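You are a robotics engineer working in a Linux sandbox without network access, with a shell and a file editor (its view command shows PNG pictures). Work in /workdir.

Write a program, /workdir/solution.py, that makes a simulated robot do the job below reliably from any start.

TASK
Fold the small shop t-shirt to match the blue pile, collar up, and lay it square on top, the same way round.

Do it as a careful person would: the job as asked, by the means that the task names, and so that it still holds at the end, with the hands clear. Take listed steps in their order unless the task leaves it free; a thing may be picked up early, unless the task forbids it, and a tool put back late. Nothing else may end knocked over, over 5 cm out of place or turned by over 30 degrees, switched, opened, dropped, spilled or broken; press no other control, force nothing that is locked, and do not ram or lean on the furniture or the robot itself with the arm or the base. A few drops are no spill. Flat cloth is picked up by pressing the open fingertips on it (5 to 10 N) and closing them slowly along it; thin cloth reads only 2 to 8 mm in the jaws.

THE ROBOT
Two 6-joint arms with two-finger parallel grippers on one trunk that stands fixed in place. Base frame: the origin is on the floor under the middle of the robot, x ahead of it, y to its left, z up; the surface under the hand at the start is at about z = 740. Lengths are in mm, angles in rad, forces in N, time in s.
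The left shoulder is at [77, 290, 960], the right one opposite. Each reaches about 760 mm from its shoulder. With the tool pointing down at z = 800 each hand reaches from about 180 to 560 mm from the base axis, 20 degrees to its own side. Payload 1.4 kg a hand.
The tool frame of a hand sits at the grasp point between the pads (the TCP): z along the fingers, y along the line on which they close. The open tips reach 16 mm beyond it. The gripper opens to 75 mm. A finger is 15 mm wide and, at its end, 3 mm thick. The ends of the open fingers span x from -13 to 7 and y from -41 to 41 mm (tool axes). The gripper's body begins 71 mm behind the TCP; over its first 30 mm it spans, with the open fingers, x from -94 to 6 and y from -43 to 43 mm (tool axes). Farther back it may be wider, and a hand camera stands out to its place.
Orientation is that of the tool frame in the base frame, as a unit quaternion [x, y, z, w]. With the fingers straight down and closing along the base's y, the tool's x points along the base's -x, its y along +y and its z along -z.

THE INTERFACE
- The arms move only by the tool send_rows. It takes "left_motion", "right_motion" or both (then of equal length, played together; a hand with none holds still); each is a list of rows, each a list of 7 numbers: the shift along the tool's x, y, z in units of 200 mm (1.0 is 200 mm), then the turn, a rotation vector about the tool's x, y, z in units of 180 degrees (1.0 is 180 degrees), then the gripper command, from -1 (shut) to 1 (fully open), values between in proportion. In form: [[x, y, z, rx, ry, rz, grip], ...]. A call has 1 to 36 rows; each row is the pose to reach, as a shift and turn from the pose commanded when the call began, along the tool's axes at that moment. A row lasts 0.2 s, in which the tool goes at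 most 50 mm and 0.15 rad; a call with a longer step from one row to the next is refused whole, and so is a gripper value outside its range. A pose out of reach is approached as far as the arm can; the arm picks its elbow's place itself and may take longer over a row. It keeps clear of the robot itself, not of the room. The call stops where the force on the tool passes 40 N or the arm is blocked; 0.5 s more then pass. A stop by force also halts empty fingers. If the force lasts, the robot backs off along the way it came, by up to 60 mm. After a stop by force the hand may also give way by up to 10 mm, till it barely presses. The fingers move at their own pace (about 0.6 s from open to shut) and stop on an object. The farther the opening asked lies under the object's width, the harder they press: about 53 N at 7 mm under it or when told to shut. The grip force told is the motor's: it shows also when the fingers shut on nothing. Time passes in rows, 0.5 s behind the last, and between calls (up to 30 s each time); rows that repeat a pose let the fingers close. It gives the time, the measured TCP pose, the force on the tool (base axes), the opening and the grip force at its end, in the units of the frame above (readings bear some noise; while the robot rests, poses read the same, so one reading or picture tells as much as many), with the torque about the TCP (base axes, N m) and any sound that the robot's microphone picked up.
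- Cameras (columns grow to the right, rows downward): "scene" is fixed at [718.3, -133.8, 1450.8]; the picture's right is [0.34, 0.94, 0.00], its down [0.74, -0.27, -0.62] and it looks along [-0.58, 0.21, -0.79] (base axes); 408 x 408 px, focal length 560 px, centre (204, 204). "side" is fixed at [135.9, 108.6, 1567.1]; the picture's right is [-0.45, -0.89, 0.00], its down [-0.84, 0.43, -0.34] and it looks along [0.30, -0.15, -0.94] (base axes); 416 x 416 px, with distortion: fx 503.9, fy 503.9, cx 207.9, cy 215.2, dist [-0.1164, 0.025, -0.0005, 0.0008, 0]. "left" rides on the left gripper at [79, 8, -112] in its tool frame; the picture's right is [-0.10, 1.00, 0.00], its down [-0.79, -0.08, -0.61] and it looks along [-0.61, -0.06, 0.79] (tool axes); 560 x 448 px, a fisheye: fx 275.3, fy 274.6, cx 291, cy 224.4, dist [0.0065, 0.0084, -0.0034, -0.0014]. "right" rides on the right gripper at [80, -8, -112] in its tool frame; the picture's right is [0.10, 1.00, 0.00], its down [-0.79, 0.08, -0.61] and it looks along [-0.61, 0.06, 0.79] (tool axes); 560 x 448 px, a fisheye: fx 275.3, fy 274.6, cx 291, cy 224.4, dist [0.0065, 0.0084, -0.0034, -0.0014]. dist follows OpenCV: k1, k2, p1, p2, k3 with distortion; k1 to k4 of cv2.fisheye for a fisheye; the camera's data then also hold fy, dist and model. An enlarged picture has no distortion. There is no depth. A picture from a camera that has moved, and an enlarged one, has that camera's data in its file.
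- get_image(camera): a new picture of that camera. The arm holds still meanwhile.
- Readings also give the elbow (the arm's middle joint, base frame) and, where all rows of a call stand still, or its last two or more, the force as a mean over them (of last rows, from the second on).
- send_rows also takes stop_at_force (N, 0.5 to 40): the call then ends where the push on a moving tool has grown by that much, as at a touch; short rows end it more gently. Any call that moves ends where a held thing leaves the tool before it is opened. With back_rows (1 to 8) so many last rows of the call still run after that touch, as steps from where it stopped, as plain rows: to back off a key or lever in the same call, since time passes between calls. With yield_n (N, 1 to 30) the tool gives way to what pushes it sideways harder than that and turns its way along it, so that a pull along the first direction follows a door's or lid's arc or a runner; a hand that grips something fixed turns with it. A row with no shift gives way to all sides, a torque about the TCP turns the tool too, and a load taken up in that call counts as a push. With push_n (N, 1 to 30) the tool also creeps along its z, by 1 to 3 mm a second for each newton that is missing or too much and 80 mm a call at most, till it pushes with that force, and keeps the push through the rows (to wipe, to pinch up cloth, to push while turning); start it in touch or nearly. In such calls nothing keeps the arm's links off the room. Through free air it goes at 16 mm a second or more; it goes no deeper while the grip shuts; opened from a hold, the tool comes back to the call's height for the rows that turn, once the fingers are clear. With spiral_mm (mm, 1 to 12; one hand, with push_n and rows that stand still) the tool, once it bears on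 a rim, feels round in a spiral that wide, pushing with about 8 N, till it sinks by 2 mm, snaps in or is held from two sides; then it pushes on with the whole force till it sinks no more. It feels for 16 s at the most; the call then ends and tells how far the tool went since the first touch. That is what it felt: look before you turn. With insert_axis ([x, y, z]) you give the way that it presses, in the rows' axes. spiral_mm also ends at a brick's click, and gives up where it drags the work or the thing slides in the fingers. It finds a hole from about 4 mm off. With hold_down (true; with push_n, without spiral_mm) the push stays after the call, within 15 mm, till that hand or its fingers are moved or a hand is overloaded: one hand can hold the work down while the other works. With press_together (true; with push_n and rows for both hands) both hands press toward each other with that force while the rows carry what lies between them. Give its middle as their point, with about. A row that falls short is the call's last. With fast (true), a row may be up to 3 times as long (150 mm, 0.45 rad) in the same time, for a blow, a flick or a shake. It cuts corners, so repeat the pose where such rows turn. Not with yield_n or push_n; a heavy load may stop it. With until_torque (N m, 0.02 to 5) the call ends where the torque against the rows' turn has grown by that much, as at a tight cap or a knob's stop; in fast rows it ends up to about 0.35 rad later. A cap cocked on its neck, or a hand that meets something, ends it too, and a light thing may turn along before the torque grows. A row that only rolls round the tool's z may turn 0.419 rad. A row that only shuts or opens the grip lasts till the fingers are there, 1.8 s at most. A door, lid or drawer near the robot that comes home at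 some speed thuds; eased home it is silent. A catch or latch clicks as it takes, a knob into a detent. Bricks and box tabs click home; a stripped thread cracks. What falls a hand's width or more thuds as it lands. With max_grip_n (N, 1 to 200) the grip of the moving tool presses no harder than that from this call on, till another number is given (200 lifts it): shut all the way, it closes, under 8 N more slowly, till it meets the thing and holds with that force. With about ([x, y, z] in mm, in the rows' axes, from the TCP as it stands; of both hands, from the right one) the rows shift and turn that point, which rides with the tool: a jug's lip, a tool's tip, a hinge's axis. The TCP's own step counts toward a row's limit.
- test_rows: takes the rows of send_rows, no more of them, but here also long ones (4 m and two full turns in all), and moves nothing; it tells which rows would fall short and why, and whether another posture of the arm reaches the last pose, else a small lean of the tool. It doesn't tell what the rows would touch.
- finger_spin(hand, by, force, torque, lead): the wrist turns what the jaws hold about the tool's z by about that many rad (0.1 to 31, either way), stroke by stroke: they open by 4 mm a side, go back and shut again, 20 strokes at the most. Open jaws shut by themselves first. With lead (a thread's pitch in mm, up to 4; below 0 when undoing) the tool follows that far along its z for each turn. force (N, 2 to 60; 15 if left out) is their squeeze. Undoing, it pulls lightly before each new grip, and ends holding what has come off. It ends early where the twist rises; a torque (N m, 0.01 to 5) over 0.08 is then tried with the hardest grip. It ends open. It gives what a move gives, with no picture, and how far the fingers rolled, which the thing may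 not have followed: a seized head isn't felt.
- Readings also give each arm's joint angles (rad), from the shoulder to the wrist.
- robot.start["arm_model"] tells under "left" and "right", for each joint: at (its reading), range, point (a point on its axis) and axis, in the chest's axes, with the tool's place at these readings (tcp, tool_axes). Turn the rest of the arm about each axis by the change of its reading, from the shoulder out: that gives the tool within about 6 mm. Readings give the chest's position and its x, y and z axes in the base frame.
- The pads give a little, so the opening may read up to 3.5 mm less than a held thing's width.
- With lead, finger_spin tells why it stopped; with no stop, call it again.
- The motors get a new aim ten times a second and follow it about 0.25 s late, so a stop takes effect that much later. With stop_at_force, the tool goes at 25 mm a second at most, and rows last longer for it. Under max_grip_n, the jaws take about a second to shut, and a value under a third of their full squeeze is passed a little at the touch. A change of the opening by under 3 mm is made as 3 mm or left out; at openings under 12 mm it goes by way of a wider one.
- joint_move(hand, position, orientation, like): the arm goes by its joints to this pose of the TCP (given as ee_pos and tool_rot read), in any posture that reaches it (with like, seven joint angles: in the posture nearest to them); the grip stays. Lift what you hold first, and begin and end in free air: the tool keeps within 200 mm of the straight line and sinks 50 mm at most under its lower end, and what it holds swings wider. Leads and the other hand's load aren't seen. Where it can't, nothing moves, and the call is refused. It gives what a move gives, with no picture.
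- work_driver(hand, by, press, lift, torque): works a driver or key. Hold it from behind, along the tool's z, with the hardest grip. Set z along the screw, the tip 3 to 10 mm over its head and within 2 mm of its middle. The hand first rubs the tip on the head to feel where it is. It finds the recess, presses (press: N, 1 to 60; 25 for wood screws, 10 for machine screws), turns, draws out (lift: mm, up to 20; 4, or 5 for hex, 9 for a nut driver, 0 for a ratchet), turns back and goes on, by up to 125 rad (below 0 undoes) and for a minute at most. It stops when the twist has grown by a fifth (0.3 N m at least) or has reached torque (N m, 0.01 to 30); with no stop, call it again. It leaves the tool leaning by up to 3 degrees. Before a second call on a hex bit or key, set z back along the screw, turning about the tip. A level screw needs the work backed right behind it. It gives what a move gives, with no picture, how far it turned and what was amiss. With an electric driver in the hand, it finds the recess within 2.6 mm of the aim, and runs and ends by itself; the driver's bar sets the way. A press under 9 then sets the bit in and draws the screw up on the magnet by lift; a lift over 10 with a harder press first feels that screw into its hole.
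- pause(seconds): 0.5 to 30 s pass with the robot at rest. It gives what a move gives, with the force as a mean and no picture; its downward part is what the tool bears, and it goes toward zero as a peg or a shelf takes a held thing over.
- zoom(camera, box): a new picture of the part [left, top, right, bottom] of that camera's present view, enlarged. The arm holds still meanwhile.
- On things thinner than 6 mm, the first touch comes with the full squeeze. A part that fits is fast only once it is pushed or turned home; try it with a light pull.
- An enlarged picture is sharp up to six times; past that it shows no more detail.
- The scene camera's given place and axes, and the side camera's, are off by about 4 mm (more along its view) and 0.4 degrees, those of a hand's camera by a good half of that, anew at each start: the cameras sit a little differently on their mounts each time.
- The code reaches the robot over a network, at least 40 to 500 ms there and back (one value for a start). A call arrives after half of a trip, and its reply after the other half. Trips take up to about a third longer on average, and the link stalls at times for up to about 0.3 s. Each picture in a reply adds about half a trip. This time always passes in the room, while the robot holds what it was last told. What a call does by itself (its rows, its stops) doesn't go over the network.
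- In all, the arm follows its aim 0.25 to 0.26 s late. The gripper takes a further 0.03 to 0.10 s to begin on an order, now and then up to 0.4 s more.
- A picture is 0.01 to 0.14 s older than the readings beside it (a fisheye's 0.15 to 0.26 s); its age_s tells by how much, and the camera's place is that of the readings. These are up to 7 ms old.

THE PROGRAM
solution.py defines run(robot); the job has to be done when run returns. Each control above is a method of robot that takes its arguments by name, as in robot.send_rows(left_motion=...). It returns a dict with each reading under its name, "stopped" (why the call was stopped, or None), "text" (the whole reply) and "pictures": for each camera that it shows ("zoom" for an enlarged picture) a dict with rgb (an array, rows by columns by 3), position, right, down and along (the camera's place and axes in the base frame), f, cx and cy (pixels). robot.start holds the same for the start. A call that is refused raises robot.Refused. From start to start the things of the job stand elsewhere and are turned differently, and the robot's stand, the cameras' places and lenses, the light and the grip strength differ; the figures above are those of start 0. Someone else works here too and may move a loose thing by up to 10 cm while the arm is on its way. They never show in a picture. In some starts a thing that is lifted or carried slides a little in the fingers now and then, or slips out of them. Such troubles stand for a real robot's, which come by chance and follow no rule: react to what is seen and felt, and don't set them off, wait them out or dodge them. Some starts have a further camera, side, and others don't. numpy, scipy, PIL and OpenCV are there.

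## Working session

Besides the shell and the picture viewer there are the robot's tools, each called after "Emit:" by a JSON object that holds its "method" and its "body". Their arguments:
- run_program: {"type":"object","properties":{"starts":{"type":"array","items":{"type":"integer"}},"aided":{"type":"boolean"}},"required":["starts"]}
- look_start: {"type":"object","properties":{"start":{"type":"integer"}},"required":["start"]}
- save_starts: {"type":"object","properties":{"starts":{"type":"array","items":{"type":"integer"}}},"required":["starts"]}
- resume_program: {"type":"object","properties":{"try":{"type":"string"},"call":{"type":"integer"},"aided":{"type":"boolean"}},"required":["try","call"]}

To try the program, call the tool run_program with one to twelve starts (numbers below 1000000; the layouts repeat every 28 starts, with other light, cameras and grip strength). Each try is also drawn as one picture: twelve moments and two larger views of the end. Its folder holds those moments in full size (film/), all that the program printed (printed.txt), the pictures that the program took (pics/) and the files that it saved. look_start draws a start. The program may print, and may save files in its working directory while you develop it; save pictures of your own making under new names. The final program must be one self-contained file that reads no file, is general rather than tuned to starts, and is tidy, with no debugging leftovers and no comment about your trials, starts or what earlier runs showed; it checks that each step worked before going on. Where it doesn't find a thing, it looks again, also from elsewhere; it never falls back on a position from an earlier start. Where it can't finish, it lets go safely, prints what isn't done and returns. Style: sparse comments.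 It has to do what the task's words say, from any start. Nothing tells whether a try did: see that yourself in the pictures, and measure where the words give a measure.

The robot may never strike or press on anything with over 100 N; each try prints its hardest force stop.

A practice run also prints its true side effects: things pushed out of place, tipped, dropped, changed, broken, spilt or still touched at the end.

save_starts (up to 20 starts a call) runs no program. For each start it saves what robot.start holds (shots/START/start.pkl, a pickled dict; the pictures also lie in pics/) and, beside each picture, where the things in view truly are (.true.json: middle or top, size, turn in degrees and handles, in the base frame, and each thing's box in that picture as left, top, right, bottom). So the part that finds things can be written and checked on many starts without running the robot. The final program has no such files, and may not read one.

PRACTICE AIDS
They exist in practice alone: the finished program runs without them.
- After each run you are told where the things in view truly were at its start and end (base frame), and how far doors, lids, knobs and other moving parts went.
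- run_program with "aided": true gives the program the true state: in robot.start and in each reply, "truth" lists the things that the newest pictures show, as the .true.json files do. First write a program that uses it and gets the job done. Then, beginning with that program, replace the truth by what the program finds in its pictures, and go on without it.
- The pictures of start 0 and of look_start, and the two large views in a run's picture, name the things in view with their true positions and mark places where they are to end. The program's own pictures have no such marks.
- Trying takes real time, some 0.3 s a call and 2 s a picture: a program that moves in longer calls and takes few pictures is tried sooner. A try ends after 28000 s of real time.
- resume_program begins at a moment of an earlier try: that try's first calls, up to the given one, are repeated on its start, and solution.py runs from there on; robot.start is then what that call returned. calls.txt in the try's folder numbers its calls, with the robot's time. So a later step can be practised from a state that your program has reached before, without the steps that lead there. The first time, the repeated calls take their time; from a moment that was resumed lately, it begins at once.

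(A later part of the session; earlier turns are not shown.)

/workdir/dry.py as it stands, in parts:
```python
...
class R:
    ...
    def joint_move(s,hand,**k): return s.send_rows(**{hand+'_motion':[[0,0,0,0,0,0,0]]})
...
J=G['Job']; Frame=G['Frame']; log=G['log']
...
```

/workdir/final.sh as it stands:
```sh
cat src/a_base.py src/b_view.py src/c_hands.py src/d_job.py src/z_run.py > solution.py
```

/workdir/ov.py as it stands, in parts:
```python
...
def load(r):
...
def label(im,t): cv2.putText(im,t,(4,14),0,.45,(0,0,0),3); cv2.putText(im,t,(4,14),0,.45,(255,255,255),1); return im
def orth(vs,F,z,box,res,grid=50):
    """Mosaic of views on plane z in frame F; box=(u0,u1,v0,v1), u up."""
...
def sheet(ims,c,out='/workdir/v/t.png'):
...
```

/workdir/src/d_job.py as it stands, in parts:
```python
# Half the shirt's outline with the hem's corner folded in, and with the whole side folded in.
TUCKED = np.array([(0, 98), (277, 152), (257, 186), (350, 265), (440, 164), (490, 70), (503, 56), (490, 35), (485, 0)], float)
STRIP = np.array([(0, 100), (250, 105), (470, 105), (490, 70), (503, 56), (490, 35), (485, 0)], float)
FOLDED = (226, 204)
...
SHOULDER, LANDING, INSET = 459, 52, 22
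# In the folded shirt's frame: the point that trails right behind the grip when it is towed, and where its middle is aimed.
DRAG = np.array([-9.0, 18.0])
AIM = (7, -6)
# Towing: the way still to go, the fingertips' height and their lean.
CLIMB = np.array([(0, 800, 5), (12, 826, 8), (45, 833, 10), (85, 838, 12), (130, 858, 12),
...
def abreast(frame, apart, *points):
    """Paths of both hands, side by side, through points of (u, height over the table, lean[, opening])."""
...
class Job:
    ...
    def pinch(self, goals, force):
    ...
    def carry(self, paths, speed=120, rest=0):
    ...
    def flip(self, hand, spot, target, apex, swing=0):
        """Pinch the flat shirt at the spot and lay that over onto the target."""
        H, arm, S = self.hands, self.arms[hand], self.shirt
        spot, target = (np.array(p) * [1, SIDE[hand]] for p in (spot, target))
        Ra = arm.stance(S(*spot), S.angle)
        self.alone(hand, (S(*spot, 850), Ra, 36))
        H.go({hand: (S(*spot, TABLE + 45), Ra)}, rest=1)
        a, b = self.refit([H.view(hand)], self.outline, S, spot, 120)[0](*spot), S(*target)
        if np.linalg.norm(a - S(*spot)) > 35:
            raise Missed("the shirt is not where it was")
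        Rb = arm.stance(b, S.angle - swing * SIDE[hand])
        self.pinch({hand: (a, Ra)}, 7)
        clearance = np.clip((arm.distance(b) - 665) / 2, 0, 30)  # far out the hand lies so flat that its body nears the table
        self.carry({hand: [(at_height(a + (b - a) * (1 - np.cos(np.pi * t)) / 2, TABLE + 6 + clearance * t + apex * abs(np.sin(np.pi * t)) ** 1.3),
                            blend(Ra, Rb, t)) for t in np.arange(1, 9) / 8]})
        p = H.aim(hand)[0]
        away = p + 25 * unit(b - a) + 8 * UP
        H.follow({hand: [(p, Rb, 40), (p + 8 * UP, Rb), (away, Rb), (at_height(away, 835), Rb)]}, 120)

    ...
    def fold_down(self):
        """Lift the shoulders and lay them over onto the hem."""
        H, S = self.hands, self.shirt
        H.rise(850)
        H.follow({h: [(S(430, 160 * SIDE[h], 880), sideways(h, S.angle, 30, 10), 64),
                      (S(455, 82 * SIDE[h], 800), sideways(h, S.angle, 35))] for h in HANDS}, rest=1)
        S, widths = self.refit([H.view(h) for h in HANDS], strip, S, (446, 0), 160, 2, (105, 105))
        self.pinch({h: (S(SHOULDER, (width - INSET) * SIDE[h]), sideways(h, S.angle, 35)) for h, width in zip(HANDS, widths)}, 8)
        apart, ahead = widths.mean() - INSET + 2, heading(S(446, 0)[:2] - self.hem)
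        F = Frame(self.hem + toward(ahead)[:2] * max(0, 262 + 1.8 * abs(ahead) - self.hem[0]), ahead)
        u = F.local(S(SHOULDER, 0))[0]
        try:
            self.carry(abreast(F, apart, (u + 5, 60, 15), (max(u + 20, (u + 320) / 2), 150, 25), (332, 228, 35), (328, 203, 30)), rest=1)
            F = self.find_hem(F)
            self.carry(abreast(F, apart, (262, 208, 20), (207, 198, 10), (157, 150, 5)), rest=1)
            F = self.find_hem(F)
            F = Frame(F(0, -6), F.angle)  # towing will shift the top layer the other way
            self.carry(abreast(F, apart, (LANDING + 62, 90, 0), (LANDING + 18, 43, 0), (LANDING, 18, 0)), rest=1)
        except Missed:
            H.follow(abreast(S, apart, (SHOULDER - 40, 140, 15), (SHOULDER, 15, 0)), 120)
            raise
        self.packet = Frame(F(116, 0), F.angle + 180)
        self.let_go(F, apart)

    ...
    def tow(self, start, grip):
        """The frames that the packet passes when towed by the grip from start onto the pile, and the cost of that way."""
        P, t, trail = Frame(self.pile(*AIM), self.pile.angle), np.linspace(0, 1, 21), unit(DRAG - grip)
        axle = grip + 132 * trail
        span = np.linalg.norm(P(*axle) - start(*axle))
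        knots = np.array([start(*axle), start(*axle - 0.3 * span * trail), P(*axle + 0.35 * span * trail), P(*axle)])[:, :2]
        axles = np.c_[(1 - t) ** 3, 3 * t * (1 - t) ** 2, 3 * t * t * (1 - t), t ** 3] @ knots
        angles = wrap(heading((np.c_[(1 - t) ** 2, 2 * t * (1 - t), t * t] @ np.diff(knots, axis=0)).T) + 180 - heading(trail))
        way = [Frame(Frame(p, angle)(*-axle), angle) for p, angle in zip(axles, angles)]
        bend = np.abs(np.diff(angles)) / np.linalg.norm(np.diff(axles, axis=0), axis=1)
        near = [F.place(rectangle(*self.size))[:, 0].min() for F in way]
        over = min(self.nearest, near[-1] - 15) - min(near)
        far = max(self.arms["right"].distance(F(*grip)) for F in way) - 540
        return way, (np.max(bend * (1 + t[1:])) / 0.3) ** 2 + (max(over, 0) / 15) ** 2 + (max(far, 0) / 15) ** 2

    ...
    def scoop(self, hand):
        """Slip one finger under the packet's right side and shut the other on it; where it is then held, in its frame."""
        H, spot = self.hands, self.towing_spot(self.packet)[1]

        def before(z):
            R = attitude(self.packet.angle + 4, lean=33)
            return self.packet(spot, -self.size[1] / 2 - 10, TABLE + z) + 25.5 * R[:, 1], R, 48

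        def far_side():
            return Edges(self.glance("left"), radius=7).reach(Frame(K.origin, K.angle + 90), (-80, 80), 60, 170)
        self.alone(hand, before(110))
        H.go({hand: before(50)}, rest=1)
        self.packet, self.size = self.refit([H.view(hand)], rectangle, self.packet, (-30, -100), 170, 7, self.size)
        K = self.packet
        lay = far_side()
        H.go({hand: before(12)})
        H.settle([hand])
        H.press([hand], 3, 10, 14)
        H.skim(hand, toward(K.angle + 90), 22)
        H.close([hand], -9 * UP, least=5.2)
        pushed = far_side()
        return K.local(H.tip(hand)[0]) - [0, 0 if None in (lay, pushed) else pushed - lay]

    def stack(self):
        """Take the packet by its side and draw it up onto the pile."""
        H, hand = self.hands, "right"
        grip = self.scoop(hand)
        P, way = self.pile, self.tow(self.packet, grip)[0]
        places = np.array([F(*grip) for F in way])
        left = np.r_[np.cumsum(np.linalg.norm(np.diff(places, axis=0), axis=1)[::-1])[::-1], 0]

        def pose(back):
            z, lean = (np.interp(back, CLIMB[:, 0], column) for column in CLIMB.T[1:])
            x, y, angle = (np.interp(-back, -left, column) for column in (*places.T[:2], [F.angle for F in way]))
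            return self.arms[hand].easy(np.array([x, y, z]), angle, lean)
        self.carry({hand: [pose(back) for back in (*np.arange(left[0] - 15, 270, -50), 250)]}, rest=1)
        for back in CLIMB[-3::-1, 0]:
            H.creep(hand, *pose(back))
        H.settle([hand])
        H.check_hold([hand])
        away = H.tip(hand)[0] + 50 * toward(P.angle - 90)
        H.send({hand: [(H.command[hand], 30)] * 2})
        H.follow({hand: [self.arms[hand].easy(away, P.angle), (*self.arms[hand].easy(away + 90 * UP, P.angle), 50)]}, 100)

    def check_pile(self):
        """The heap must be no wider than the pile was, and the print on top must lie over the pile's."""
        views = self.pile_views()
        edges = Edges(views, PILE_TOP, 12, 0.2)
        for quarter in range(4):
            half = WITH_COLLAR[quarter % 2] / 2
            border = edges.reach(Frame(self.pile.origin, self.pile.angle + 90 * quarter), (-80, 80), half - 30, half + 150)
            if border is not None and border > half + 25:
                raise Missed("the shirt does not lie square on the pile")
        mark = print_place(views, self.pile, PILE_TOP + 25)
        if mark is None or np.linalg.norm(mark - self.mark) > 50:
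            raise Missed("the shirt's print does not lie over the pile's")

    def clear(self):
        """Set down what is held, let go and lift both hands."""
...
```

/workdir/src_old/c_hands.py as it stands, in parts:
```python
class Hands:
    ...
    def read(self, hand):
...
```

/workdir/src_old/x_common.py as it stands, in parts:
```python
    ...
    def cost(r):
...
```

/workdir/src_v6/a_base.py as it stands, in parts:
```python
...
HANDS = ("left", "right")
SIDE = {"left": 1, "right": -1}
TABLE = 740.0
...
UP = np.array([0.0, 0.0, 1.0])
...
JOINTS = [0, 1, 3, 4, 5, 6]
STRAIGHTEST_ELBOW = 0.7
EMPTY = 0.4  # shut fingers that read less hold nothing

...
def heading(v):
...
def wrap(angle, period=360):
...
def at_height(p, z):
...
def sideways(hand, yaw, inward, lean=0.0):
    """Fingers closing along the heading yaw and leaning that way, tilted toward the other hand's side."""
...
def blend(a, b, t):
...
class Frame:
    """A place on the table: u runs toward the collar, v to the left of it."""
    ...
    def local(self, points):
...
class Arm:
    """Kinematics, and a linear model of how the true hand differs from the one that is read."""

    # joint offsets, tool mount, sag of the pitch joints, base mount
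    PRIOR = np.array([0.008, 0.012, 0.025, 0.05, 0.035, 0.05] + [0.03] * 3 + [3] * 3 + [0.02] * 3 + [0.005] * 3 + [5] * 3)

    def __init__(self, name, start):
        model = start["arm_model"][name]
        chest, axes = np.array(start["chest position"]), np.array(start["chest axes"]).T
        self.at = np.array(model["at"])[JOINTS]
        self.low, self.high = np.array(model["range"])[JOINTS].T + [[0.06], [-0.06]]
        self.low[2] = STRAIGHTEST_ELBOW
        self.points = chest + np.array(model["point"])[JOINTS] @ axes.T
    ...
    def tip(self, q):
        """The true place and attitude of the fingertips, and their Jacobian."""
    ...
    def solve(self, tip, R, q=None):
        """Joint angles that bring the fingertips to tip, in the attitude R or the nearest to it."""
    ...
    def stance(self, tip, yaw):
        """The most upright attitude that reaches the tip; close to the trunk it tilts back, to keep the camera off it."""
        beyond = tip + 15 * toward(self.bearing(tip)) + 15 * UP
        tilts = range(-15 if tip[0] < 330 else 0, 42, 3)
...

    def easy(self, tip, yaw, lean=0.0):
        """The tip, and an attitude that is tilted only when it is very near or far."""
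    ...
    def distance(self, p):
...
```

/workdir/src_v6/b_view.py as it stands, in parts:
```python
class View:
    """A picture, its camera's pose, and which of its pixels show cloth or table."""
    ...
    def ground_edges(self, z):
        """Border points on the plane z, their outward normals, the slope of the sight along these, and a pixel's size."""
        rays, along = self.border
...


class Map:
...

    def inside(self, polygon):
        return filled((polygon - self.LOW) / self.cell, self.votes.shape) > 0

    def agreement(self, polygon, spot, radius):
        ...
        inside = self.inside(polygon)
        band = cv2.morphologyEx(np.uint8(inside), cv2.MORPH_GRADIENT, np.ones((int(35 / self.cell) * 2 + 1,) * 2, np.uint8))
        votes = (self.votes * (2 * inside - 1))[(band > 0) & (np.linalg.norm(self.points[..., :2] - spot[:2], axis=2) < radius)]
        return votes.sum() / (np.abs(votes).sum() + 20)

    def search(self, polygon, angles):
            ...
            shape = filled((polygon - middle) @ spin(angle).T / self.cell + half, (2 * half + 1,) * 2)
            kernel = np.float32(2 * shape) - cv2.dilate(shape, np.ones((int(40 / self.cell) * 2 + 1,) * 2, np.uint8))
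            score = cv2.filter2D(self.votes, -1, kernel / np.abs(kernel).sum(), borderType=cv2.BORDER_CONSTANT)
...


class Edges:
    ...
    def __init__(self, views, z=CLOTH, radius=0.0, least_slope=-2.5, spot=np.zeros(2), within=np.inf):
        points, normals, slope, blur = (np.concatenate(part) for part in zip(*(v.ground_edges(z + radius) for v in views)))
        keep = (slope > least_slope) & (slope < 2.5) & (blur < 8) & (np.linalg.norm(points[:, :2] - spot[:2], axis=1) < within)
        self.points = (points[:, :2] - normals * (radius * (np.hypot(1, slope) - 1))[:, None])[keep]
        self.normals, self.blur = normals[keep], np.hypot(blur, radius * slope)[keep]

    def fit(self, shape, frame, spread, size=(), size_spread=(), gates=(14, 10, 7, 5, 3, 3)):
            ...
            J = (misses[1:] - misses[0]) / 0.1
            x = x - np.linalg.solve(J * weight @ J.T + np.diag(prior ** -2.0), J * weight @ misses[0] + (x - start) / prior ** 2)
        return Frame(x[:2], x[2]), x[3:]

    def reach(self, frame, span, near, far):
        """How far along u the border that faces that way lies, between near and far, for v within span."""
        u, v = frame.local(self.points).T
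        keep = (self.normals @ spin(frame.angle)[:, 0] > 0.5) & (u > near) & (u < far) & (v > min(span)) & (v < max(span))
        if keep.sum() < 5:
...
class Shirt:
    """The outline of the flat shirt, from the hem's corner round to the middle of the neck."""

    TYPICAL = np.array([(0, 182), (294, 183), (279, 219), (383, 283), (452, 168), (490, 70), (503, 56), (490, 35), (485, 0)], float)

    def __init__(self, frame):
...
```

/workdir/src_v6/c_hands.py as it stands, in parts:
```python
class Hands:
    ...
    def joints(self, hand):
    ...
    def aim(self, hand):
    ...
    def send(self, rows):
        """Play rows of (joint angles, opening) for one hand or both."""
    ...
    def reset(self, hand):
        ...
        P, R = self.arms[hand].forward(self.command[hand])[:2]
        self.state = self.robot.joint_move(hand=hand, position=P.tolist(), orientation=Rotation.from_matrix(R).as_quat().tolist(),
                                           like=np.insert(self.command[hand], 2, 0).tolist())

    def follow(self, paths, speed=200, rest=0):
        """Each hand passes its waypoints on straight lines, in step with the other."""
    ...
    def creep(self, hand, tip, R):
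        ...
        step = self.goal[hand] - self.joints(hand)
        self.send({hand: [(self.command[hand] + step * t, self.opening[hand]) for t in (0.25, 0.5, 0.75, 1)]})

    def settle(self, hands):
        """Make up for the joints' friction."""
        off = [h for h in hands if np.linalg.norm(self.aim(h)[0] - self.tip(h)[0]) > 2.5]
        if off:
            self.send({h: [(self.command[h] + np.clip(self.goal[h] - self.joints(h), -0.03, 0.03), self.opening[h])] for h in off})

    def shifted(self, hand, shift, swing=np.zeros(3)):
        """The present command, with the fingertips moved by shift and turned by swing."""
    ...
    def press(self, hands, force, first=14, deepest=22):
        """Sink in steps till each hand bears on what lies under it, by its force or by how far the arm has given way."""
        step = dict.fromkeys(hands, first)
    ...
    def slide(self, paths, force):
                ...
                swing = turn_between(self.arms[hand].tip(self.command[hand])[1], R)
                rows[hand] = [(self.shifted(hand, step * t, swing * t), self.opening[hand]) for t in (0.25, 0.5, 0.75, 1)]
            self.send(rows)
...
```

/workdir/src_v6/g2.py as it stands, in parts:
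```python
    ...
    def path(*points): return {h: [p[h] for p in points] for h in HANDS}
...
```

```bash
cd /workdir && python3 - <<'E'
import glob
reps=[
("""    PRIOR = np.array([0.008, 0.012, 0.025, 0.05, 0.035, 0.05] + [0.03] * 3 + [3] * 3 + [0.02] * 3 + [0.005] * 3 + [5] * 3)""",
 """    PRIOR = np.r_[0.008, 0.012, 0.025, 0.05, 0.035, 0.05, np.repeat([0.03, 3, 0.02, 0.005, 5], 3)]"""),
('''"""The most upright attitude that reaches the tip; close to the trunk it tilts back, to keep the camera off it."""''',
 '''"""The most upright attitude that reaches the tip; near the trunk it tilts back to keep the camera clear."""'''),
('''"""Border points on the plane z, their outward normals, the slope of the sight along these, and a pixel's size."""''',
 '''"""Border points on the plane z, their outward normals, the sight's slope along these, and a pixel's size."""'''),
("""        band = cv2.morphologyEx(np.uint8(inside), cv2.MORPH_GRADIENT, np.ones((int(35 / self.cell) * 2 + 1,) * 2, np.uint8))
        votes = (self.votes * (2 * inside - 1))[(band > 0) & (np.linalg.norm(self.points[..., :2] - spot[:2], axis=2) < radius)]
""","""        band = cv2.morphologyEx(np.uint8(inside), cv2.MORPH_GRADIENT, self.square(35)) > 0
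        near = np.linalg.norm(self.points[..., :2] - spot[:2], axis=2) < radius
        votes = (self.votes * (2 * inside - 1))[band & near]
"""),
("""cv2.dilate(shape, np.ones((int(40 / self.cell) * 2 + 1,) * 2, np.uint8))""","""cv2.dilate(shape, self.square(40))"""),
("""    def inside(self, polygon):
""","""    def square(self, half):
        return np.ones((int(half / self.cell) * 2 + 1,) * 2, np.uint8)

    def inside(self, polygon):
"""),
("""        points, normals, slope, blur = (np.concatenate(part) for part in zip(*(v.ground_edges(z + radius) for v in views)))
        keep = (slope > least_slope) & (slope < 2.5) & (blur < 8) & (np.linalg.norm(points[:, :2] - spot[:2], axis=1) < within)
""","""        points, normals, slope, blur = map(np.concatenate, zip(*(v.ground_edges(z + radius) for v in views)))
        near = np.linalg.norm(points[:, :2] - spot[:2], axis=1) < within
        keep = near & (slope > least_slope) & (slope < 2.5) & (blur < 8)
"""),
("""            x = x - np.linalg.solve(J * weight @ J.T + np.diag(prior ** -2.0), J * weight @ misses[0] + (x - start) / prior ** 2)
""","""            gradient = J * weight @ misses[0] + (x - start) / prior ** 2
            x = x - np.linalg.solve(J * weight @ J.T + np.diag(prior ** -2.0), gradient)
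"""),
("""    def reach(self, frame, span, near, far):
        \"\"\"How far along u the border that faces that way lies, between near and far, for v within span.\"\"\"""",
 """    def reach(self, frame, near, far):
        \"\"\"How far along u the middle of the border that faces that way lies, between near and far.\"\"\""""),
(""" & (v > min(span)) & (v < max(span))""",""" & (np.abs(v) < 80)"""),
("""K.angle + 90), (-80, 80), 60, 170)""","""K.angle + 90), 60, 170)"""),
("""90 * quarter), (-80, 80), half - 30""","""90 * quarter), half - 30"""),
("""    TYPICAL = np.array([(0, 182), (294, 183), (279, 219), (383, 283), (452, 168), (490, 70), (503, 56), (490, 35), (485, 0)], float)
""","""    NECK = [(490, 70), (503, 56), (490, 35), (485, 0)]
    TYPICAL = np.array([(0, 182), (294, 183), (279, 219), (383, 283), (452, 168), *NECK], float)
"""),
("""(440, 164), (490, 70), (503, 56), (490, 35), (485, 0)], float)""","""(440, 164), *Shirt.NECK], float)"""),
("""(470, 105), (490, 70), (503, 56), (490, 35), (485, 0)], float)""","""(470, 105), *Shirt.NECK], float)"""),
("""        self.state = self.robot.joint_move(hand=hand, position=P.tolist(), orientation=Rotation.from_matrix(R).as_quat().tolist(),
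                                           like=np.insert(self.command[hand], 2, 0).tolist())
""","""        orientation, like = Rotation.from_matrix(R).as_quat().tolist(), np.insert(self.command[hand], 2, 0).tolist()
        self.state = self.robot.joint_move(hand=hand, position=P.tolist(), orientation=orientation, like=like)
"""),
("""        off = [h for h in hands if np.linalg.norm(self.aim(h)[0] - self.tip(h)[0]) > 2.5]
        if off:
            self.send({h: [(self.command[h] + np.clip(self.goal[h] - self.joints(h), -0.03, 0.03), self.opening[h])] for h in off})
""","""        lag = {h: np.clip(self.goal[h] - self.joints(h), -0.03, 0.03) for h in hands
               if np.linalg.norm(self.aim(h)[0] - self.tip(h)[0]) > 2.5}
        if lag:
            self.send({h: [(self.command[h] + lag[h], self.opening[h])] for h in lag})
"""),
('''"""Sink in steps till each hand bears on what lies under it, by its force or by how far the arm has given way."""''',
 '''"""Sink in steps till each hand bears on what lies under it, as its force or the arm's give shows."""'''),
("""(self.shifted(hand, step * t, swing * t), self.opening[hand]) for t in (0.25, 0.5, 0.75, 1)]""","""(self.shifted(hand, step * t, swing * t), self.opening[hand]) for t in QUARTERS]"""),
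("""self.opening[hand]) for t in (0.25, 0.5, 0.75, 1)]})""","""self.opening[hand]) for t in QUARTERS]})"""),
("""STRAIGHTEST_ELBOW = 0.7
""","""QUARTERS = (0.25, 0.5, 0.75, 1)
STRAIGHTEST_ELBOW = 0.7
"""),
("""# In the folded shirt's frame: the point that trails right behind the grip when it is towed, and where its middle is aimed.
DRAG = np.array([-9.0, 18.0])
AIM = (7, -6)
""","""# The point of the folded shirt that trails right behind the grip in towing, and where on the pile its middle is aimed.
DRAG = np.array([-9.0, 18.0])
AIM = (7, -6)
"""),
("""        clearance = np.clip((arm.distance(b) - 665) / 2, 0, 30)  # far out the hand lies so flat that its body nears the table
        self.carry({hand: [(at_height(a + (b - a) * (1 - np.cos(np.pi * t)) / 2, TABLE + 6 + clearance * t + apex * abs(np.sin(np.pi * t)) ** 1.3),
                            blend(Ra, Rb, t)) for t in np.arange(1, 9) / 8]})
""","""        clearance = np.clip((arm.distance(b) - 665) / 2, 0, 30)  # far out, the hand's body comes near the table

        def arc(t):
            z = TABLE + 6 + clearance * t + apex * abs(np.sin(np.pi * t)) ** 1.3
            return at_height(a + (b - a) * (1 - np.cos(np.pi * t)) / 2, z), blend(Ra, Rb, t)
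        self.carry({hand: [arc(t) for t in np.arange(1, 9) / 8]})
"""),
("""        self.pinch({h: (S(SHOULDER, (width - INSET) * SIDE[h]), sideways(h, S.angle, 35)) for h, width in zip(HANDS, widths)}, 8)
""","""        self.pinch({h: (S(SHOULDER, (width - INSET) * SIDE[h]), sideways(h, S.angle, 35))
                    for h, width in zip(HANDS, widths)}, 8)
"""),
("""            self.carry(abreast(F, apart, (u + 5, 60, 15), (max(u + 20, (u + 320) / 2), 150, 25), (332, 228, 35), (328, 203, 30)), rest=1)
""","""            self.carry(abreast(F, apart, (u + 5, 60, 15), (max(u + 20, (u + 320) / 2), 150, 25),
                               (332, 228, 35), (328, 203, 30)), rest=1)
"""),
('''"""The frames that the packet passes when towed by the grip from start onto the pile, and the cost of that way."""''',
 '''"""The frames that the packet passes when towed by the grip from start onto the pile, and that way's cost."""'''),
("""        knots = np.array([start(*axle), start(*axle - 0.3 * span * trail), P(*axle + 0.35 * span * trail), P(*axle)])[:, :2]
""","""        knots = np.array([start(*axle), start(*axle - 0.3 * span * trail),
                          P(*axle + 0.35 * span * trail), P(*axle)])[:, :2]
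"""),
("""        angles = wrap(heading((np.c_[(1 - t) ** 2, 2 * t * (1 - t), t * t] @ np.diff(knots, axis=0)).T) + 180 - heading(trail))
""","""        tangents = np.c_[(1 - t) ** 2, 2 * t * (1 - t), t * t] @ np.diff(knots, axis=0)
        angles = wrap(heading(tangents.T) + 180 - heading(trail))
"""),
('''"""Slip one finger under the packet's right side and shut the other on it; where it is then held, in its frame."""''',
 '''"""Slip one finger under the packet's right side and shut the other on it; returns the grip in its frame."""'''),
("""        H.follow({hand: [self.arms[hand].easy(away, P.angle), (*self.arms[hand].easy(away + 90 * UP, P.angle), 50)]}, 100)
""","""        H.follow({hand: [arm.easy(away, P.angle), (*arm.easy(away + 90 * UP, P.angle), 50)]}, 100)
"""),
("""        H, hand = self.hands, "right"
""","""        H, hand, arm = self.hands, "right", self.arms["right"]
"""),
("""            return self.arms[hand].easy(np.array([x, y, z]), angle, lean)""","""            return arm.easy(np.array([x, y, z]), angle, lean)"""),
]
files={p:open(p).read() for p in ['src/a_base.py','src/b_view.py','src/c_hands.py','src/d_job.py']}
for a,b in reps:
    n=sum(s.count(a) for s in files.values())
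    if n!=1: print(n,a[:70])
    for p in files: files[p]=files[p].replace(a,b)
for p,s in files.items(): open(p,'w').write(s)
E
sh final.sh; awk '{ if (length($0)>120) print FNR": "$0 }' solution.py; python3 -c "
import numpy as np
print(np.array_equal(np.array([0.008, 0.012, 0.025, 0.05, 0.035, 0.05] + [0.03] * 3 + [3] * 3 + [0.02] * 3 + [0.005] * 3 + [5] * 3), np.r_[0.008, 0.012, 0.025, 0.05, 0.035, 0.05, np.repeat([0.03, 3, 0.02, 0.005, 5], 3)]))"
python3 build.py f1; sh dryall.sh; sh final.sh; python3 -m py_compile solution.py
```

```text
True
```

Emit:
{"method": "run_program", "body": {"starts": [618,620,621,622,625,626,627,628,629,632,633,634]}}

```text
start 618: the program ran to its end; ended at 432 s after 241 calls; force stops 0; side effects: none; picture: runs/060_start618/film.png
truly, at the start (base frame, mm): small shop t-shirt middle [491.0, 87.0, 742.0], its own corners (two of the hem, then the upper outer ends) [[321.0, -181.0, 742.0], [182.0, 156.0, 743.0], [503.0, 389.0, 743.0], [714.0, -118.0, 743.0]], the middle of its top edge [698.0, 172.0, 742.0], 100% lying open; folded blue t-shirt middle [336.0, -332.0, 771.0], turned -64.0 degrees; folded blue t-shirt middle [343.0, -324.0, 750.0], turned -67.0 degrees
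truly, at the end (base frame, mm): small shop t-shirt middle [328.0, -341.0, 796.0], its own corners (two of the hem, then the upper outer ends) [[412.0, -259.0, 797.0], [381.0, -304.0, 791.0], [363.0, -325.0, 802.0], [364.0, -378.0, 819.0]], the middle of its top edge [412.0, -283.0, 790.0], 26% lying open; folded blue t-shirt middle [336.0, -332.0, 771.0], turned -64.0 degrees; folded blue t-shirt middle [343.0, -324.0, 750.0], turned -67.0 degrees
The shirt lies folded on the pile.

start 620: the program ran to its end; ended at 460 s after 265 calls; force stops 0; side effects: none; picture: runs/060_start620/film.png
truly, at the start (base frame, mm): small shop t-shirt middle [535.0, -62.0, 742.0], its own corners (two of the hem, then the upper outer ends) [[272.0, -240.0, 742.0], [279.0, 125.0, 743.0], [667.0, 210.0, 743.0], [657.0, -339.0, 743.0]], the middle of its top edge [759.0, -66.0, 742.0], 100% lying open; folded blue t-shirt middle [469.0, -550.0, 771.0], turned -103.0 degrees; folded blue t-shirt middle [479.0, -552.0, 750.0], turned -106.0 degrees
truly, at the end (base frame, mm): small shop t-shirt middle [476.0, -559.0, 794.0], its own corners (two of the hem, then the upper outer ends) [[601.0, -544.0, 788.0], [561.0, -628.0, 796.0], [523.0, -556.0, 786.0], [496.0, -587.0, 800.0]], the middle of its top edge [570.0, -614.0, 793.0], 29% lying open; folded blue t-shirt middle [469.0, -550.0, 771.0], turned -103.0 degrees; folded blue t-shirt middle [479.0, -552.0, 750.0], turned -106.0 degrees; red pack middle [463.0, 770.0, 751.0], turned 0.0 degrees
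The shirt lies folded on the pile.

start 621: the program ran to its end; ended at 390 s after 240 calls; force stops 0; side effects: none; picture: runs/060_start621/film.png
truly, at the start (base frame, mm): small shop t-shirt middle [461.0, 80.0, 742.0], its own corners (two of the hem, then the upper outer ends) [[216.0, -122.0, 742.0], [188.0, 241.0, 743.0], [566.0, 363.0, 743.0], [609.0, -184.0, 743.0]], the middle of its top edge [684.0, 98.0, 742.0], 100% lying open; folded blue t-shirt middle [371.0, -360.0, 771.0], turned -81.0 degrees; folded blue t-shirt middle [382.0, -348.0, 750.0], turned -84.0 degrees
truly, at the end (base frame, mm): small shop t-shirt middle [362.0, -368.0, 794.0], its own corners (two of the hem, then the upper outer ends) [[467.0, -329.0, 795.0], [449.0, -398.0, 783.0], [404.0, -381.0, 790.0], [366.0, -322.0, 790.0]], the middle of its top edge [468.0, -328.0, 799.0], 27% lying open; folded blue t-shirt middle [371.0, -360.0, 771.0], turned -81.0 degrees; folded blue t-shirt middle [382.0, -348.0, 750.0], turned -84.0 degrees
The shirt lies folded on the pile.

start 622: the program ran to its end; ended at 374 s after 246 calls; force stops 0; side effects: none; picture: runs/060_start622/film.png
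truly, at the start (base frame, mm): small shop t-shirt middle [479.0, -37.0, 742.0], its own corners (two of the hem, then the upper outer ends) [[249.0, -255.0, 742.0], [195.0, 106.0, 743.0], [564.0, 253.0, 743.0], [645.0, -290.0, 743.0]], the middle of its top edge [700.0, -4.0, 742.0], 100% lying open; folded blue t-shirt middle [378.0, -466.0, 771.0], turned -93.0 degrees; folded blue t-shirt middle [387.0, -465.0, 750.0], turned -96.0 degrees
truly, at the end (base frame, mm): small shop t-shirt middle [377.0, -466.0, 795.0], its own corners (two of the hem, then the upper outer ends) [[488.0, -438.0, 793.0], [464.0, -514.0, 785.0], [398.0, -560.0, 811.0], [378.0, -500.0, 800.0]], the middle of its top edge [493.0, -468.0, 788.0], 26% lying open; folded blue t-shirt middle [378.0, -468.0, 771.0], turned -93.0 degrees; folded blue t-shirt middle [387.0, -466.0, 750.0], turned -96.0 degrees; red pack middle [463.0, 720.0, 751.0], turned 0.0 degrees; laptop charger middle [348.0, 815.0, 753.0], turned -90.0 degrees; blue mouse middle [433.0, 815.0, 754.0], turned -90.0 degrees
The shirt lies folded on the pile.

start 625: the program ran to its end; ended at 360 s after 244 calls; force stops 0; side effects: none; picture: runs/060_start625/film.png
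truly, at the start (base frame, mm): small shop t-shirt middle [461.0, 68.0, 742.0], its own corners (two of the hem, then the upper outer ends) [[187.0, -91.0, 742.0], [218.0, 272.0, 743.0], [611.0, 331.0, 743.0], [564.0, -216.0, 743.0]], the middle of its top edge [684.0, 49.0, 742.0], 100% lying open
truly, at the end (base frame, mm): small shop t-shirt middle [351.0, -459.0, 794.0], its own corners (two of the hem, then the upper outer ends) [[463.0, -446.0, 800.0], [444.0, -490.0, 787.0], [376.0, -478.0, 791.0], [380.0, -494.0, 801.0]], the middle of its top edge [458.0, -457.0, 799.0], 27% lying open; folded blue t-shirt middle [354.0, -467.0, 771.0], turned -93.0 degrees; folded blue t-shirt middle [363.0, -466.0, 750.0], turned -95.0 degrees; red pack middle [413.0, 820.0, 751.0], turned 0.0 degrees
The shirt lies folded on the pile.

start 626: the program ran to its end; ended at 400 s after 259 calls; force stops 0; side effects: none; picture: runs/060_start626/film.png
truly, at the start (base frame, mm): small shop t-shirt middle [530.0, 65.0, 742.0], its own corners (two of the hem, then the upper outer ends) [[292.0, -145.0, 742.0], [252.0, 218.0, 743.0], [626.0, 352.0, 743.0], [686.0, -194.0, 743.0]], the middle of its top edge [753.0, 90.0, 742.0], 100% lying open; folded blue t-shirt middle [410.0, -412.0, 771.0], turned -79.0 degrees; folded blue t-shirt middle [421.0, -400.0, 750.0], turned -81.0 degrees
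truly, at the end (base frame, mm): small shop t-shirt middle [399.0, -424.0, 794.0], its own corners (two of the hem, then the upper outer ends) [[510.0, -375.0, 790.0], [478.0, -429.0, 786.0], [416.0, -393.0, 789.0], [429.0, -438.0, 798.0]], the middle of its top edge [499.0, -410.0, 786.0], 27% lying open; folded blue t-shirt middle [410.0, -412.0, 771.0], turned -79.0 degrees; folded blue t-shirt middle [421.0, -400.0, 750.0], turned -81.0 degrees
The shirt lies folded on the pile.

start 627: the program ran to its end; ended at 401 s after 252 calls; force stops 0; side effects: none; picture: runs/060_start627/film.png
truly, at the start (base frame, mm): small shop t-shirt middle [453.0, 65.0, 742.0], its own corners (two of the hem, then the upper outer ends) [[182.0, -100.0, 742.0], [206.0, 264.0, 743.0], [598.0, 330.0, 743.0], [561.0, -218.0, 743.0]], the middle of its top edge [676.0, 49.0, 742.0], 100% lying open; folded blue t-shirt middle [338.0, -439.0, 771.0], turned -101.0 degrees; folded blue t-shirt middle [348.0, -442.0, 750.0], turned -103.0 degrees
truly, at the end (base frame, mm): small shop t-shirt middle [328.0, -451.0, 794.0], its own corners (two of the hem, then the upper outer ends) [[441.0, -436.0, 795.0], [424.0, -505.0, 785.0], [362.0, -423.0, 789.0], [347.0, -499.0, 803.0]], the middle of its top edge [438.0, -463.0, 792.0], 27% lying open; folded blue t-shirt middle [338.0, -439.0, 771.0], turned -101.0 degrees; folded blue t-shirt middle [348.0, -442.0, 750.0], turned -103.0 degrees
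The shirt lies folded on the pile.

start 628: the program ran to its end; ended at 439 s after 260 calls; force stops 0; side effects: none; picture: runs/060_start628/film.png
truly, at the start (base frame, mm): small shop t-shirt middle [506.0, 65.0, 742.0], its own corners (two of the hem, then the upper outer ends) [[248.0, -120.0, 742.0], [245.0, 245.0, 743.0], [631.0, 341.0, 743.0], [635.0, -208.0, 743.0]], the middle of its top edge [730.0, 67.0, 742.0], 100% lying open; folded blue t-shirt middle [414.0, -452.0, 771.0], turned -88.0 degrees; folded blue t-shirt middle [422.0, -447.0, 750.0], turned -91.0 degrees
truly, at the end (base frame, mm): small shop t-shirt middle [401.0, -452.0, 795.0], its own corners (two of the hem, then the upper outer ends) [[512.0, -416.0, 795.0], [476.0, -458.0, 783.0], [417.0, -569.0, 789.0], [422.0, -408.0, 794.0]], the middle of its top edge [507.0, -426.0, 794.0], 27% lying open; folded blue t-shirt middle [414.0, -458.0, 771.0], turned -87.0 degrees; folded blue t-shirt middle [422.0, -447.0, 750.0], turned -91.0 degrees
The shirt lies folded on the pile.

start 629: the program ran to its end; ended at 351 s after 245 calls; force stops 0; side effects: none; picture: runs/060_start629/film.png
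truly, at the start (base frame, mm): small shop t-shirt middle [500.0, -26.0, 742.0], its own corners (two of the hem, then the upper outer ends) [[272.0, -248.0, 742.0], [215.0, 113.0, 743.0], [582.0, 265.0, 743.0], [669.0, -277.0, 743.0]], the middle of its top edge [721.0, 9.0, 742.0], 100% lying open
truly, at the end (base frame, mm): small shop t-shirt middle [470.0, -496.0, 794.0], its own corners (two of the hem, then the upper outer ends) [[582.0, -449.0, 792.0], [570.0, -532.0, 794.0], [504.0, -486.0, 788.0], [499.0, -520.0, 802.0]], the middle of its top edge [576.0, -510.0, 786.0], 28% lying open; folded blue t-shirt middle [482.0, -500.0, 771.0], turned -87.0 degrees; folded blue t-shirt middle [491.0, -493.0, 750.0], turned -90.0 degrees; red pack middle [463.0, 770.0, 751.0], turned 0.0 degrees
The shirt lies folded on the pile.

start 632: the program ran to its end; ended at 502 s after 259 calls; force stops 0; side effects: none; picture: runs/060_start632/film.png
truly, at the start (base frame, mm): small shop t-shirt middle [537.0, 105.0, 742.0], its own corners (two of the hem, then the upper outer ends) [[312.0, -119.0, 742.0], [250.0, 241.0, 743.0], [616.0, 397.0, 743.0], [708.0, -144.0, 743.0]], the middle of its top edge [758.0, 143.0, 742.0], 100% lying open; folded blue t-shirt middle [440.0, -367.0, 771.0], turned -98.0 degrees; folded blue t-shirt middle [449.0, -371.0, 750.0], turned -101.0 degrees
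truly, at the end (base frame, mm): small shop t-shirt middle [433.0, -366.0, 794.0], its own corners (two of the hem, then the upper outer ends) [[554.0, -340.0, 792.0], [540.0, -432.0, 788.0], [449.0, -383.0, 786.0], [427.0, -368.0, 787.0]], the middle of its top edge [544.0, -383.0, 795.0], 28% lying open; folded blue t-shirt middle [440.0, -368.0, 771.0], turned -98.0 degrees; folded blue t-shirt middle [449.0, -371.0, 750.0], turned -101.0 degrees
The shirt lies folded on the pile.

start 633: the program ran to its end; ended at 459 s after 243 calls; force stops 0; side effects: none; picture: runs/060_start633/film.png
truly, at the start (base frame, mm): small shop t-shirt middle [487.0, 41.0, 742.0], its own corners (two of the hem, then the upper outer ends) [[226.0, -140.0, 742.0], [229.0, 225.0, 743.0], [616.0, 315.0, 743.0], [612.0, -234.0, 743.0]], the middle of its top edge [711.0, 40.0, 742.0], 100% lying open; folded blue t-shirt middle [374.0, -471.0, 771.0], turned -78.0 degrees; folded blue t-shirt middle [385.0, -459.0, 750.0], turned -81.0 degrees
truly, at the end (base frame, mm): small shop t-shirt middle [365.0, -472.0, 797.0], its own corners (two of the hem, then the upper outer ends) [[471.0, -424.0, 791.0], [410.0, -464.0, 786.0], [377.0, -478.0, 797.0], [377.0, -487.0, 809.0]], the middle of its top edge [462.0, -463.0, 788.0], 26% lying open; folded blue t-shirt middle [375.0, -475.0, 771.0], turned -78.0 degrees; folded blue t-shirt middle [385.0, -459.0, 750.0], turned -81.0 degrees; red pack middle [463.0, 770.0, 751.0], turned 0.0 degrees
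The shirt lies folded on the pile.

start 634: the program ran to its end; ended at 448 s after 263 calls; force stops 0; side effects: none; picture: runs/060_start634/film.png
truly, at the start (base frame, mm): small shop t-shirt middle [459.0, 113.0, 742.0], its own corners (two of the hem, then the upper outer ends) [[189.0, -53.0, 742.0], [211.0, 311.0, 743.0], [602.0, 380.0, 743.0], [569.0, -168.0, 743.0]], the middle of its top edge [683.0, 100.0, 742.0], 100% lying open; folded blue t-shirt middle [316.0, -448.0, 771.0], turned -77.0 degrees; folded blue t-shirt middle [326.0, -435.0, 750.0], turned -80.0 degrees
truly, at the end (base frame, mm): small shop t-shirt middle [318.0, -457.0, 793.0], its own corners (two of the hem, then the upper outer ends) [[417.0, -405.0, 798.0], [426.0, -473.0, 788.0], [363.0, -558.0, 799.0], [355.0, -491.0, 806.0]], the middle of its top edge [430.0, -424.0, 788.0], 27% lying open; folded blue t-shirt middle [316.0, -448.0, 771.0], turned -77.0 degrees; folded blue t-shirt middle [326.0, -435.0, 750.0], turned -80.0 degrees
The shirt lies folded on the pile.
```

```bash
cd /workdir && ls runs/060_start620 runs/060_start620/film && ls runs/060_start620/pics | tail -8 && cat ov.py && cat runs/060_start620/pics/$(ls runs/060_start620/pics | grep json | tail -1)
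```

```text
runs/060_start620:
calls.txt
film
film.png
pics
printed.txt
solution.py

runs/060_start620/film:
00_0s.png
01_28s.png
02_57s.png
03_82s.png
04_107s.png
05_145s.png
06_184s.png
07_239s.png
08_285s.png
09_336s.png
10_429s.png
11_460s.png
289_right.json
289_right.png
294_right.json
294_right.png
297_right.json
297_right.png
299_right.json
299_right.png
import pickle,sys,glob,os
exec(open('/workdir/src/a_base.py').read()+open('/workdir/src/b_view.py').read())
from tile import tile
np.set_printoptions(precision=1,suppress=True,linewidth=170)
def load(r):
    p=dict(r['picture'])
    if p['rgb'].ndim<3: p['rgb']=cv2.imdecode(p['rgb'],1)
    v=View(p); v.position,v.axes=r['position'],r['axes']; return v
def rec(d): return pickle.load(open(sorted(glob.glob(f'/workdir/runs/{d}'))[-1]+'/rec.pkl','rb'))
def label(im,t): cv2.putText(im,t,(4,14),0,.45,(0,0,0),3); cv2.putText(im,t,(4,14),0,.45,(255,255,255),1); return im
def orth(vs,F,z,box,res,grid=50):
    """Mosaic of views on plane z in frame F; box=(u0,u1,v0,v1), u up."""
    U,V=np.meshgrid(np.arange(box[1],box[0],-res),np.arange(box[3],box[2],-res),indexing='ij')
    P=np.dstack([F.place(np.dstack([U,V])),np.full(U.shape,z)]); out=np.zeros(U.shape+(3,),np.uint8); best=np.zeros(U.shape)
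    for v in vs:
        s=P-v.position; w=s[...,2]**2/(s**2).sum(2)**2*v.picture['f']**2
        ok=v.sample(np.float32(v.blue|v.wood|v.pale),P)>.3
        im=v.sample(v.picture['rgb'],P); w=w*(ok+.01)*(im.sum(2)>0)
        g=np.median(v.picture['rgb'][v.blue>0],0) if v.blue.any() else np.array([60,90,130])
        im=np.uint8(np.clip(im*(np.array([65,100,150])/g),0,255))
        out[w>best]=im[w>best]; best=np.maximum(w,best)
    out=out[:,:,::-1].copy()
    if grid:
      for x in range(-1000,1000,grid):
        for y in range(-1000,1000,grid): cv2.circle(out,(int((box[3]-y)/res),int((box[1]-x)/res)),1,(0,255,255) if y else (0,0,255),-1)
    return out
def sheet(ims,c,out='/workdir/v/t.png'):
    H=max(i.shape[0] for i in ims); W=max(i.shape[1] for i in ims)
    ims=[cv2.copyMakeBorder(i,0,H-i.shape[0],0,W-i.shape[1]+2,cv2.BORDER_CONSTANT) for i in ims]
    while len(ims)%c: ims.append(ims[0]*0)
    cv2.imwrite(out,np.vstack([np.hstack(ims[i:i+c]) for i in range(0,len(ims),c)]))
def raw(r,H):
    im=load(r).picture['rgb'][:,:,::-1]; s=H/im.shape[0]; return cv2.resize(im,None,fx=s,fy=s,interpolation=cv2.INTER_AREA)
def state(d,k):
    j=pickle.load(open(sorted(glob.glob(f'/workdir/runs/{d}'))[-1]+f'/state{k}.pkl','rb'))['job']
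    return {a:Frame(*x[1:]) if isinstance(x,tuple) and x[0]=='F' else x for a,x in j.items()}
if __name__=='__main__':
    # ov.py cols H RUN:i,j ... (raw pictures, 1-based)
    ims=[]
    for a in sys.argv[3:]:
        d,ks=a.split(':'); R=rec(d)
        for k in ks.split(','):
            r=R[int(k)-1 if int(k)>0 else int(k)]; ims.append(label(raw(r,int(sys.argv[2])),f"{d[-8:]} {k} s{r['tag']} {r['cam']}"))
    sheet(ims,int(sys.argv[1]))
{"position": [289.4, -675.4, 1058.7], "right": [-0.6328, 0.7743, 0.008], "down": [0.6161, 0.4971, 0.611], "along": [0.469, 0.3916, -0.7916], "f": 275.3, "cx": 291.0, "cy": 224.4, "fy": 274.6, "dist": [0.0065, 0.0084, -0.0034, -0.0014], "model": "fisheye", "age_s": 0.248}
```

View /workdir/runs/060_start620/film.png

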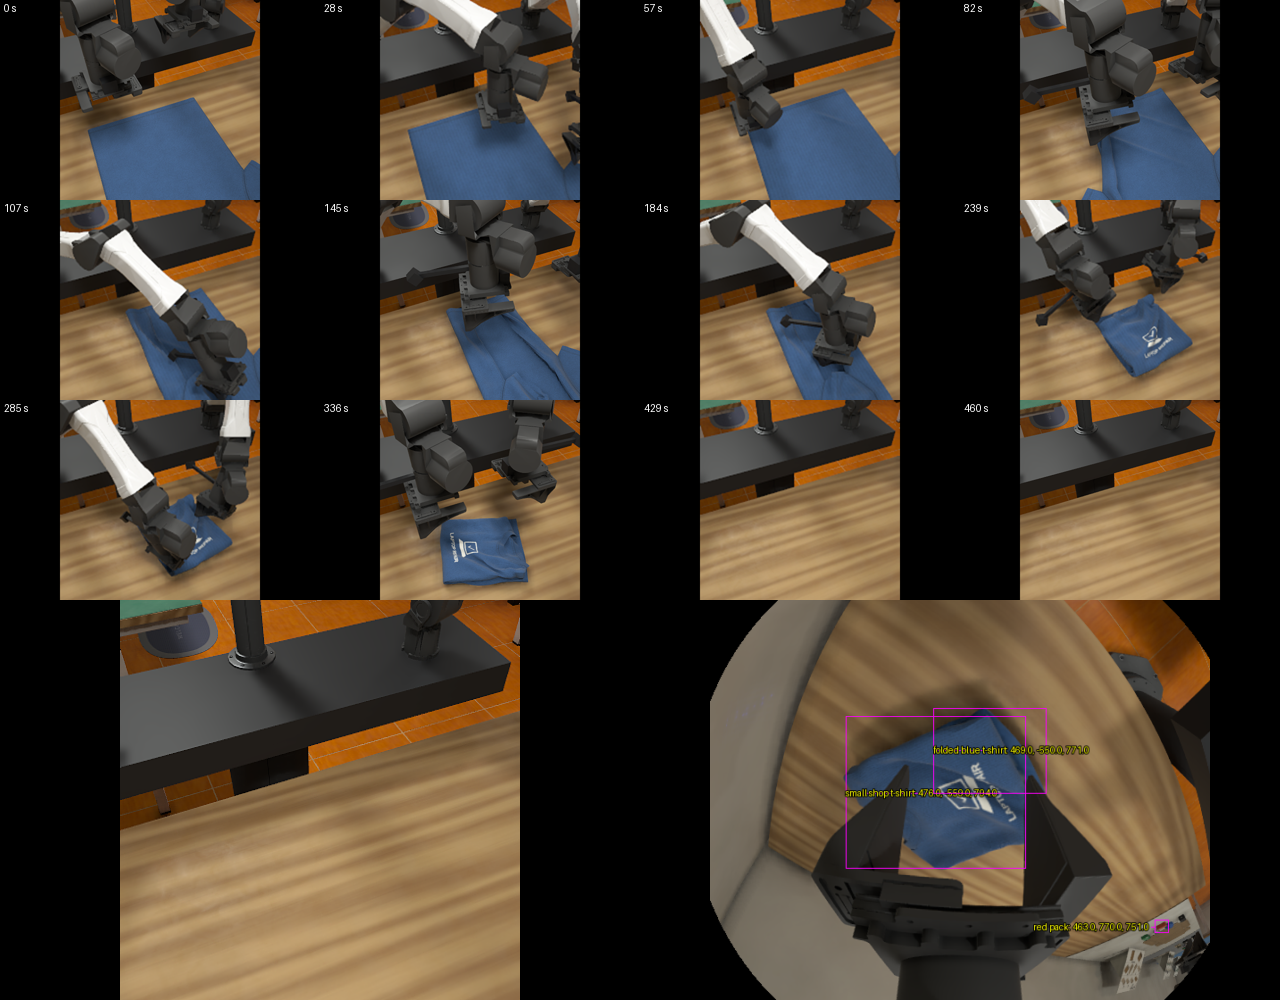

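```bash
cd /workdir && cat > judge.py <<'E'
# judge.py RUN [starts]: rectified last views of an unaided run
from ov import *
import json
run=sys.argv[1]; ims=[]
for d in sorted(glob.glob(f'/workdir/runs/{run}_*')):
    n=d.split('start')[1]
    if sys.argv[2:] and n not in sys.argv[2:]: continue
    fs=sorted(glob.glob(d+'/pics/*_right.png'),key=lambda f:int(os.path.basename(f).split('_')[0]))[-3:]
    L=pickle.load(open('/workdir/layouts.pkl','rb'))[int(n)%28]; F=Frame(L['pile'],L['P'])
    for f in fs:
        p=json.load(open(f[:-3]+'json')); p['rgb']=cv2.imread(f)[:,:,::-1].copy(); v=View(p)
        ims.append(label(orth([v],F,800,(-175,175,-175,175),1.1,0),n))
sheet(ims,6)
E
python3 judge.py 060 618 620 621 622 625 626 && cp v/t.png v/a.png && python3 judge.py 060 627 628 629 632 633 634 && cp v/t.png v/b.png
python3 - <<'E'
exec(open('/workdir/src/a_base.py').read())
D={618:((328,-341),(412,-283),(336,-332),-64,[(412,-259),(381,-304)]),620:((476,-559),(570,-614),(469,-550),-103,[(601,-544),(561,-628)]),621:((362,-368),(468,-328),(371,-360),-81,[(467,-329),(449,-398)]),
622:((377,-466),(493,-468),(378,-468),-93,[(488,-438),(464,-514)]),625:((351,-459),(458,-457),(354,-467),-93,[(463,-446),(444,-490)]),626:((399,-424),(499,-410),(410,-412),-79,[(510,-375),(478,-429)]),
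627:((328,-451),(438,-463),(338,-439),-101,[(441,-436),(424,-505)]),628:((401,-452),(507,-426),(414,-458),-87,[(512,-416),(476,-458)]),629:((470,-496),(576,-510),(482,-500),-87,[(582,-449),(570,-532)]),
632:((433,-366),(544,-383),(440,-368),-98,[(554,-340),(540,-432)]),633:((365,-472),(462,-463),(375,-475),-78,[(471,-424),(410,-464)]),634:((318,-457),(430,-424),(316,-448),-77,[(417,-405),(426,-473)])}
for s,(m,n,p,y,h) in D.items():
    P=Frame(p,y+90); print(s,'middle',P.local(np.array(m)).round(),'neck',P.local(np.array(n)).round(),'hem',P.local(np.array(h)).round().ravel())
E
```

```text
618 middle [-11.  -5.] neck [90. 11.] hem [100.  32.  53.   5.]
620 middle [ 9. -7.] neck [113. -40.] hem [127.  36. 107. -55.]
621 middle [-10.  -6.] neck [101.  16.] hem [100.  16.  71. -50.]
622 middle [-1.  2.] neck [115.   6.] hem [108.  36.  88. -41.]
625 middle [-3.  8.] neck [103.  15.] hem [108.  27.  91. -18.]
626 middle [-13. -10.] neck [ 88. -15.] hem [105.  17.  64. -30.]
627 middle [ -8. -14.] neck [103.  -4.] hem [101.  23.  97. -48.]
628 middle [-13.   7.] neck [95. 27.] hem [100.  37.  62.  -3.]
629 middle [-12.   5.] neck [ 93. -15.] hem [103.  46.  86. -37.]
632 middle [-7.  1.] neck [105.  -0.] hem [109.  44. 108. -49.]
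633 middle [-9.  5.] neck [88. -6.] hem [105.  30.  37.   3.]
634 middle [-0. -9.] neck [116.  -2.] hem [108.  19. 102. -49.]Traceback (most recent call last):
  File "/workdir/judge.py", line 9, in <module>
    L=pickle.load(open('/workdir/layouts.pkl','rb'))[int(n)%28]; F=Frame(L['pile'],L['P'])
      ~~~~~~~~~~~~~~~~~~~~~~~~~~~~~~~~~~~~~~~~~~~~~~^^^^^^^^^^^
KeyError: 4
```

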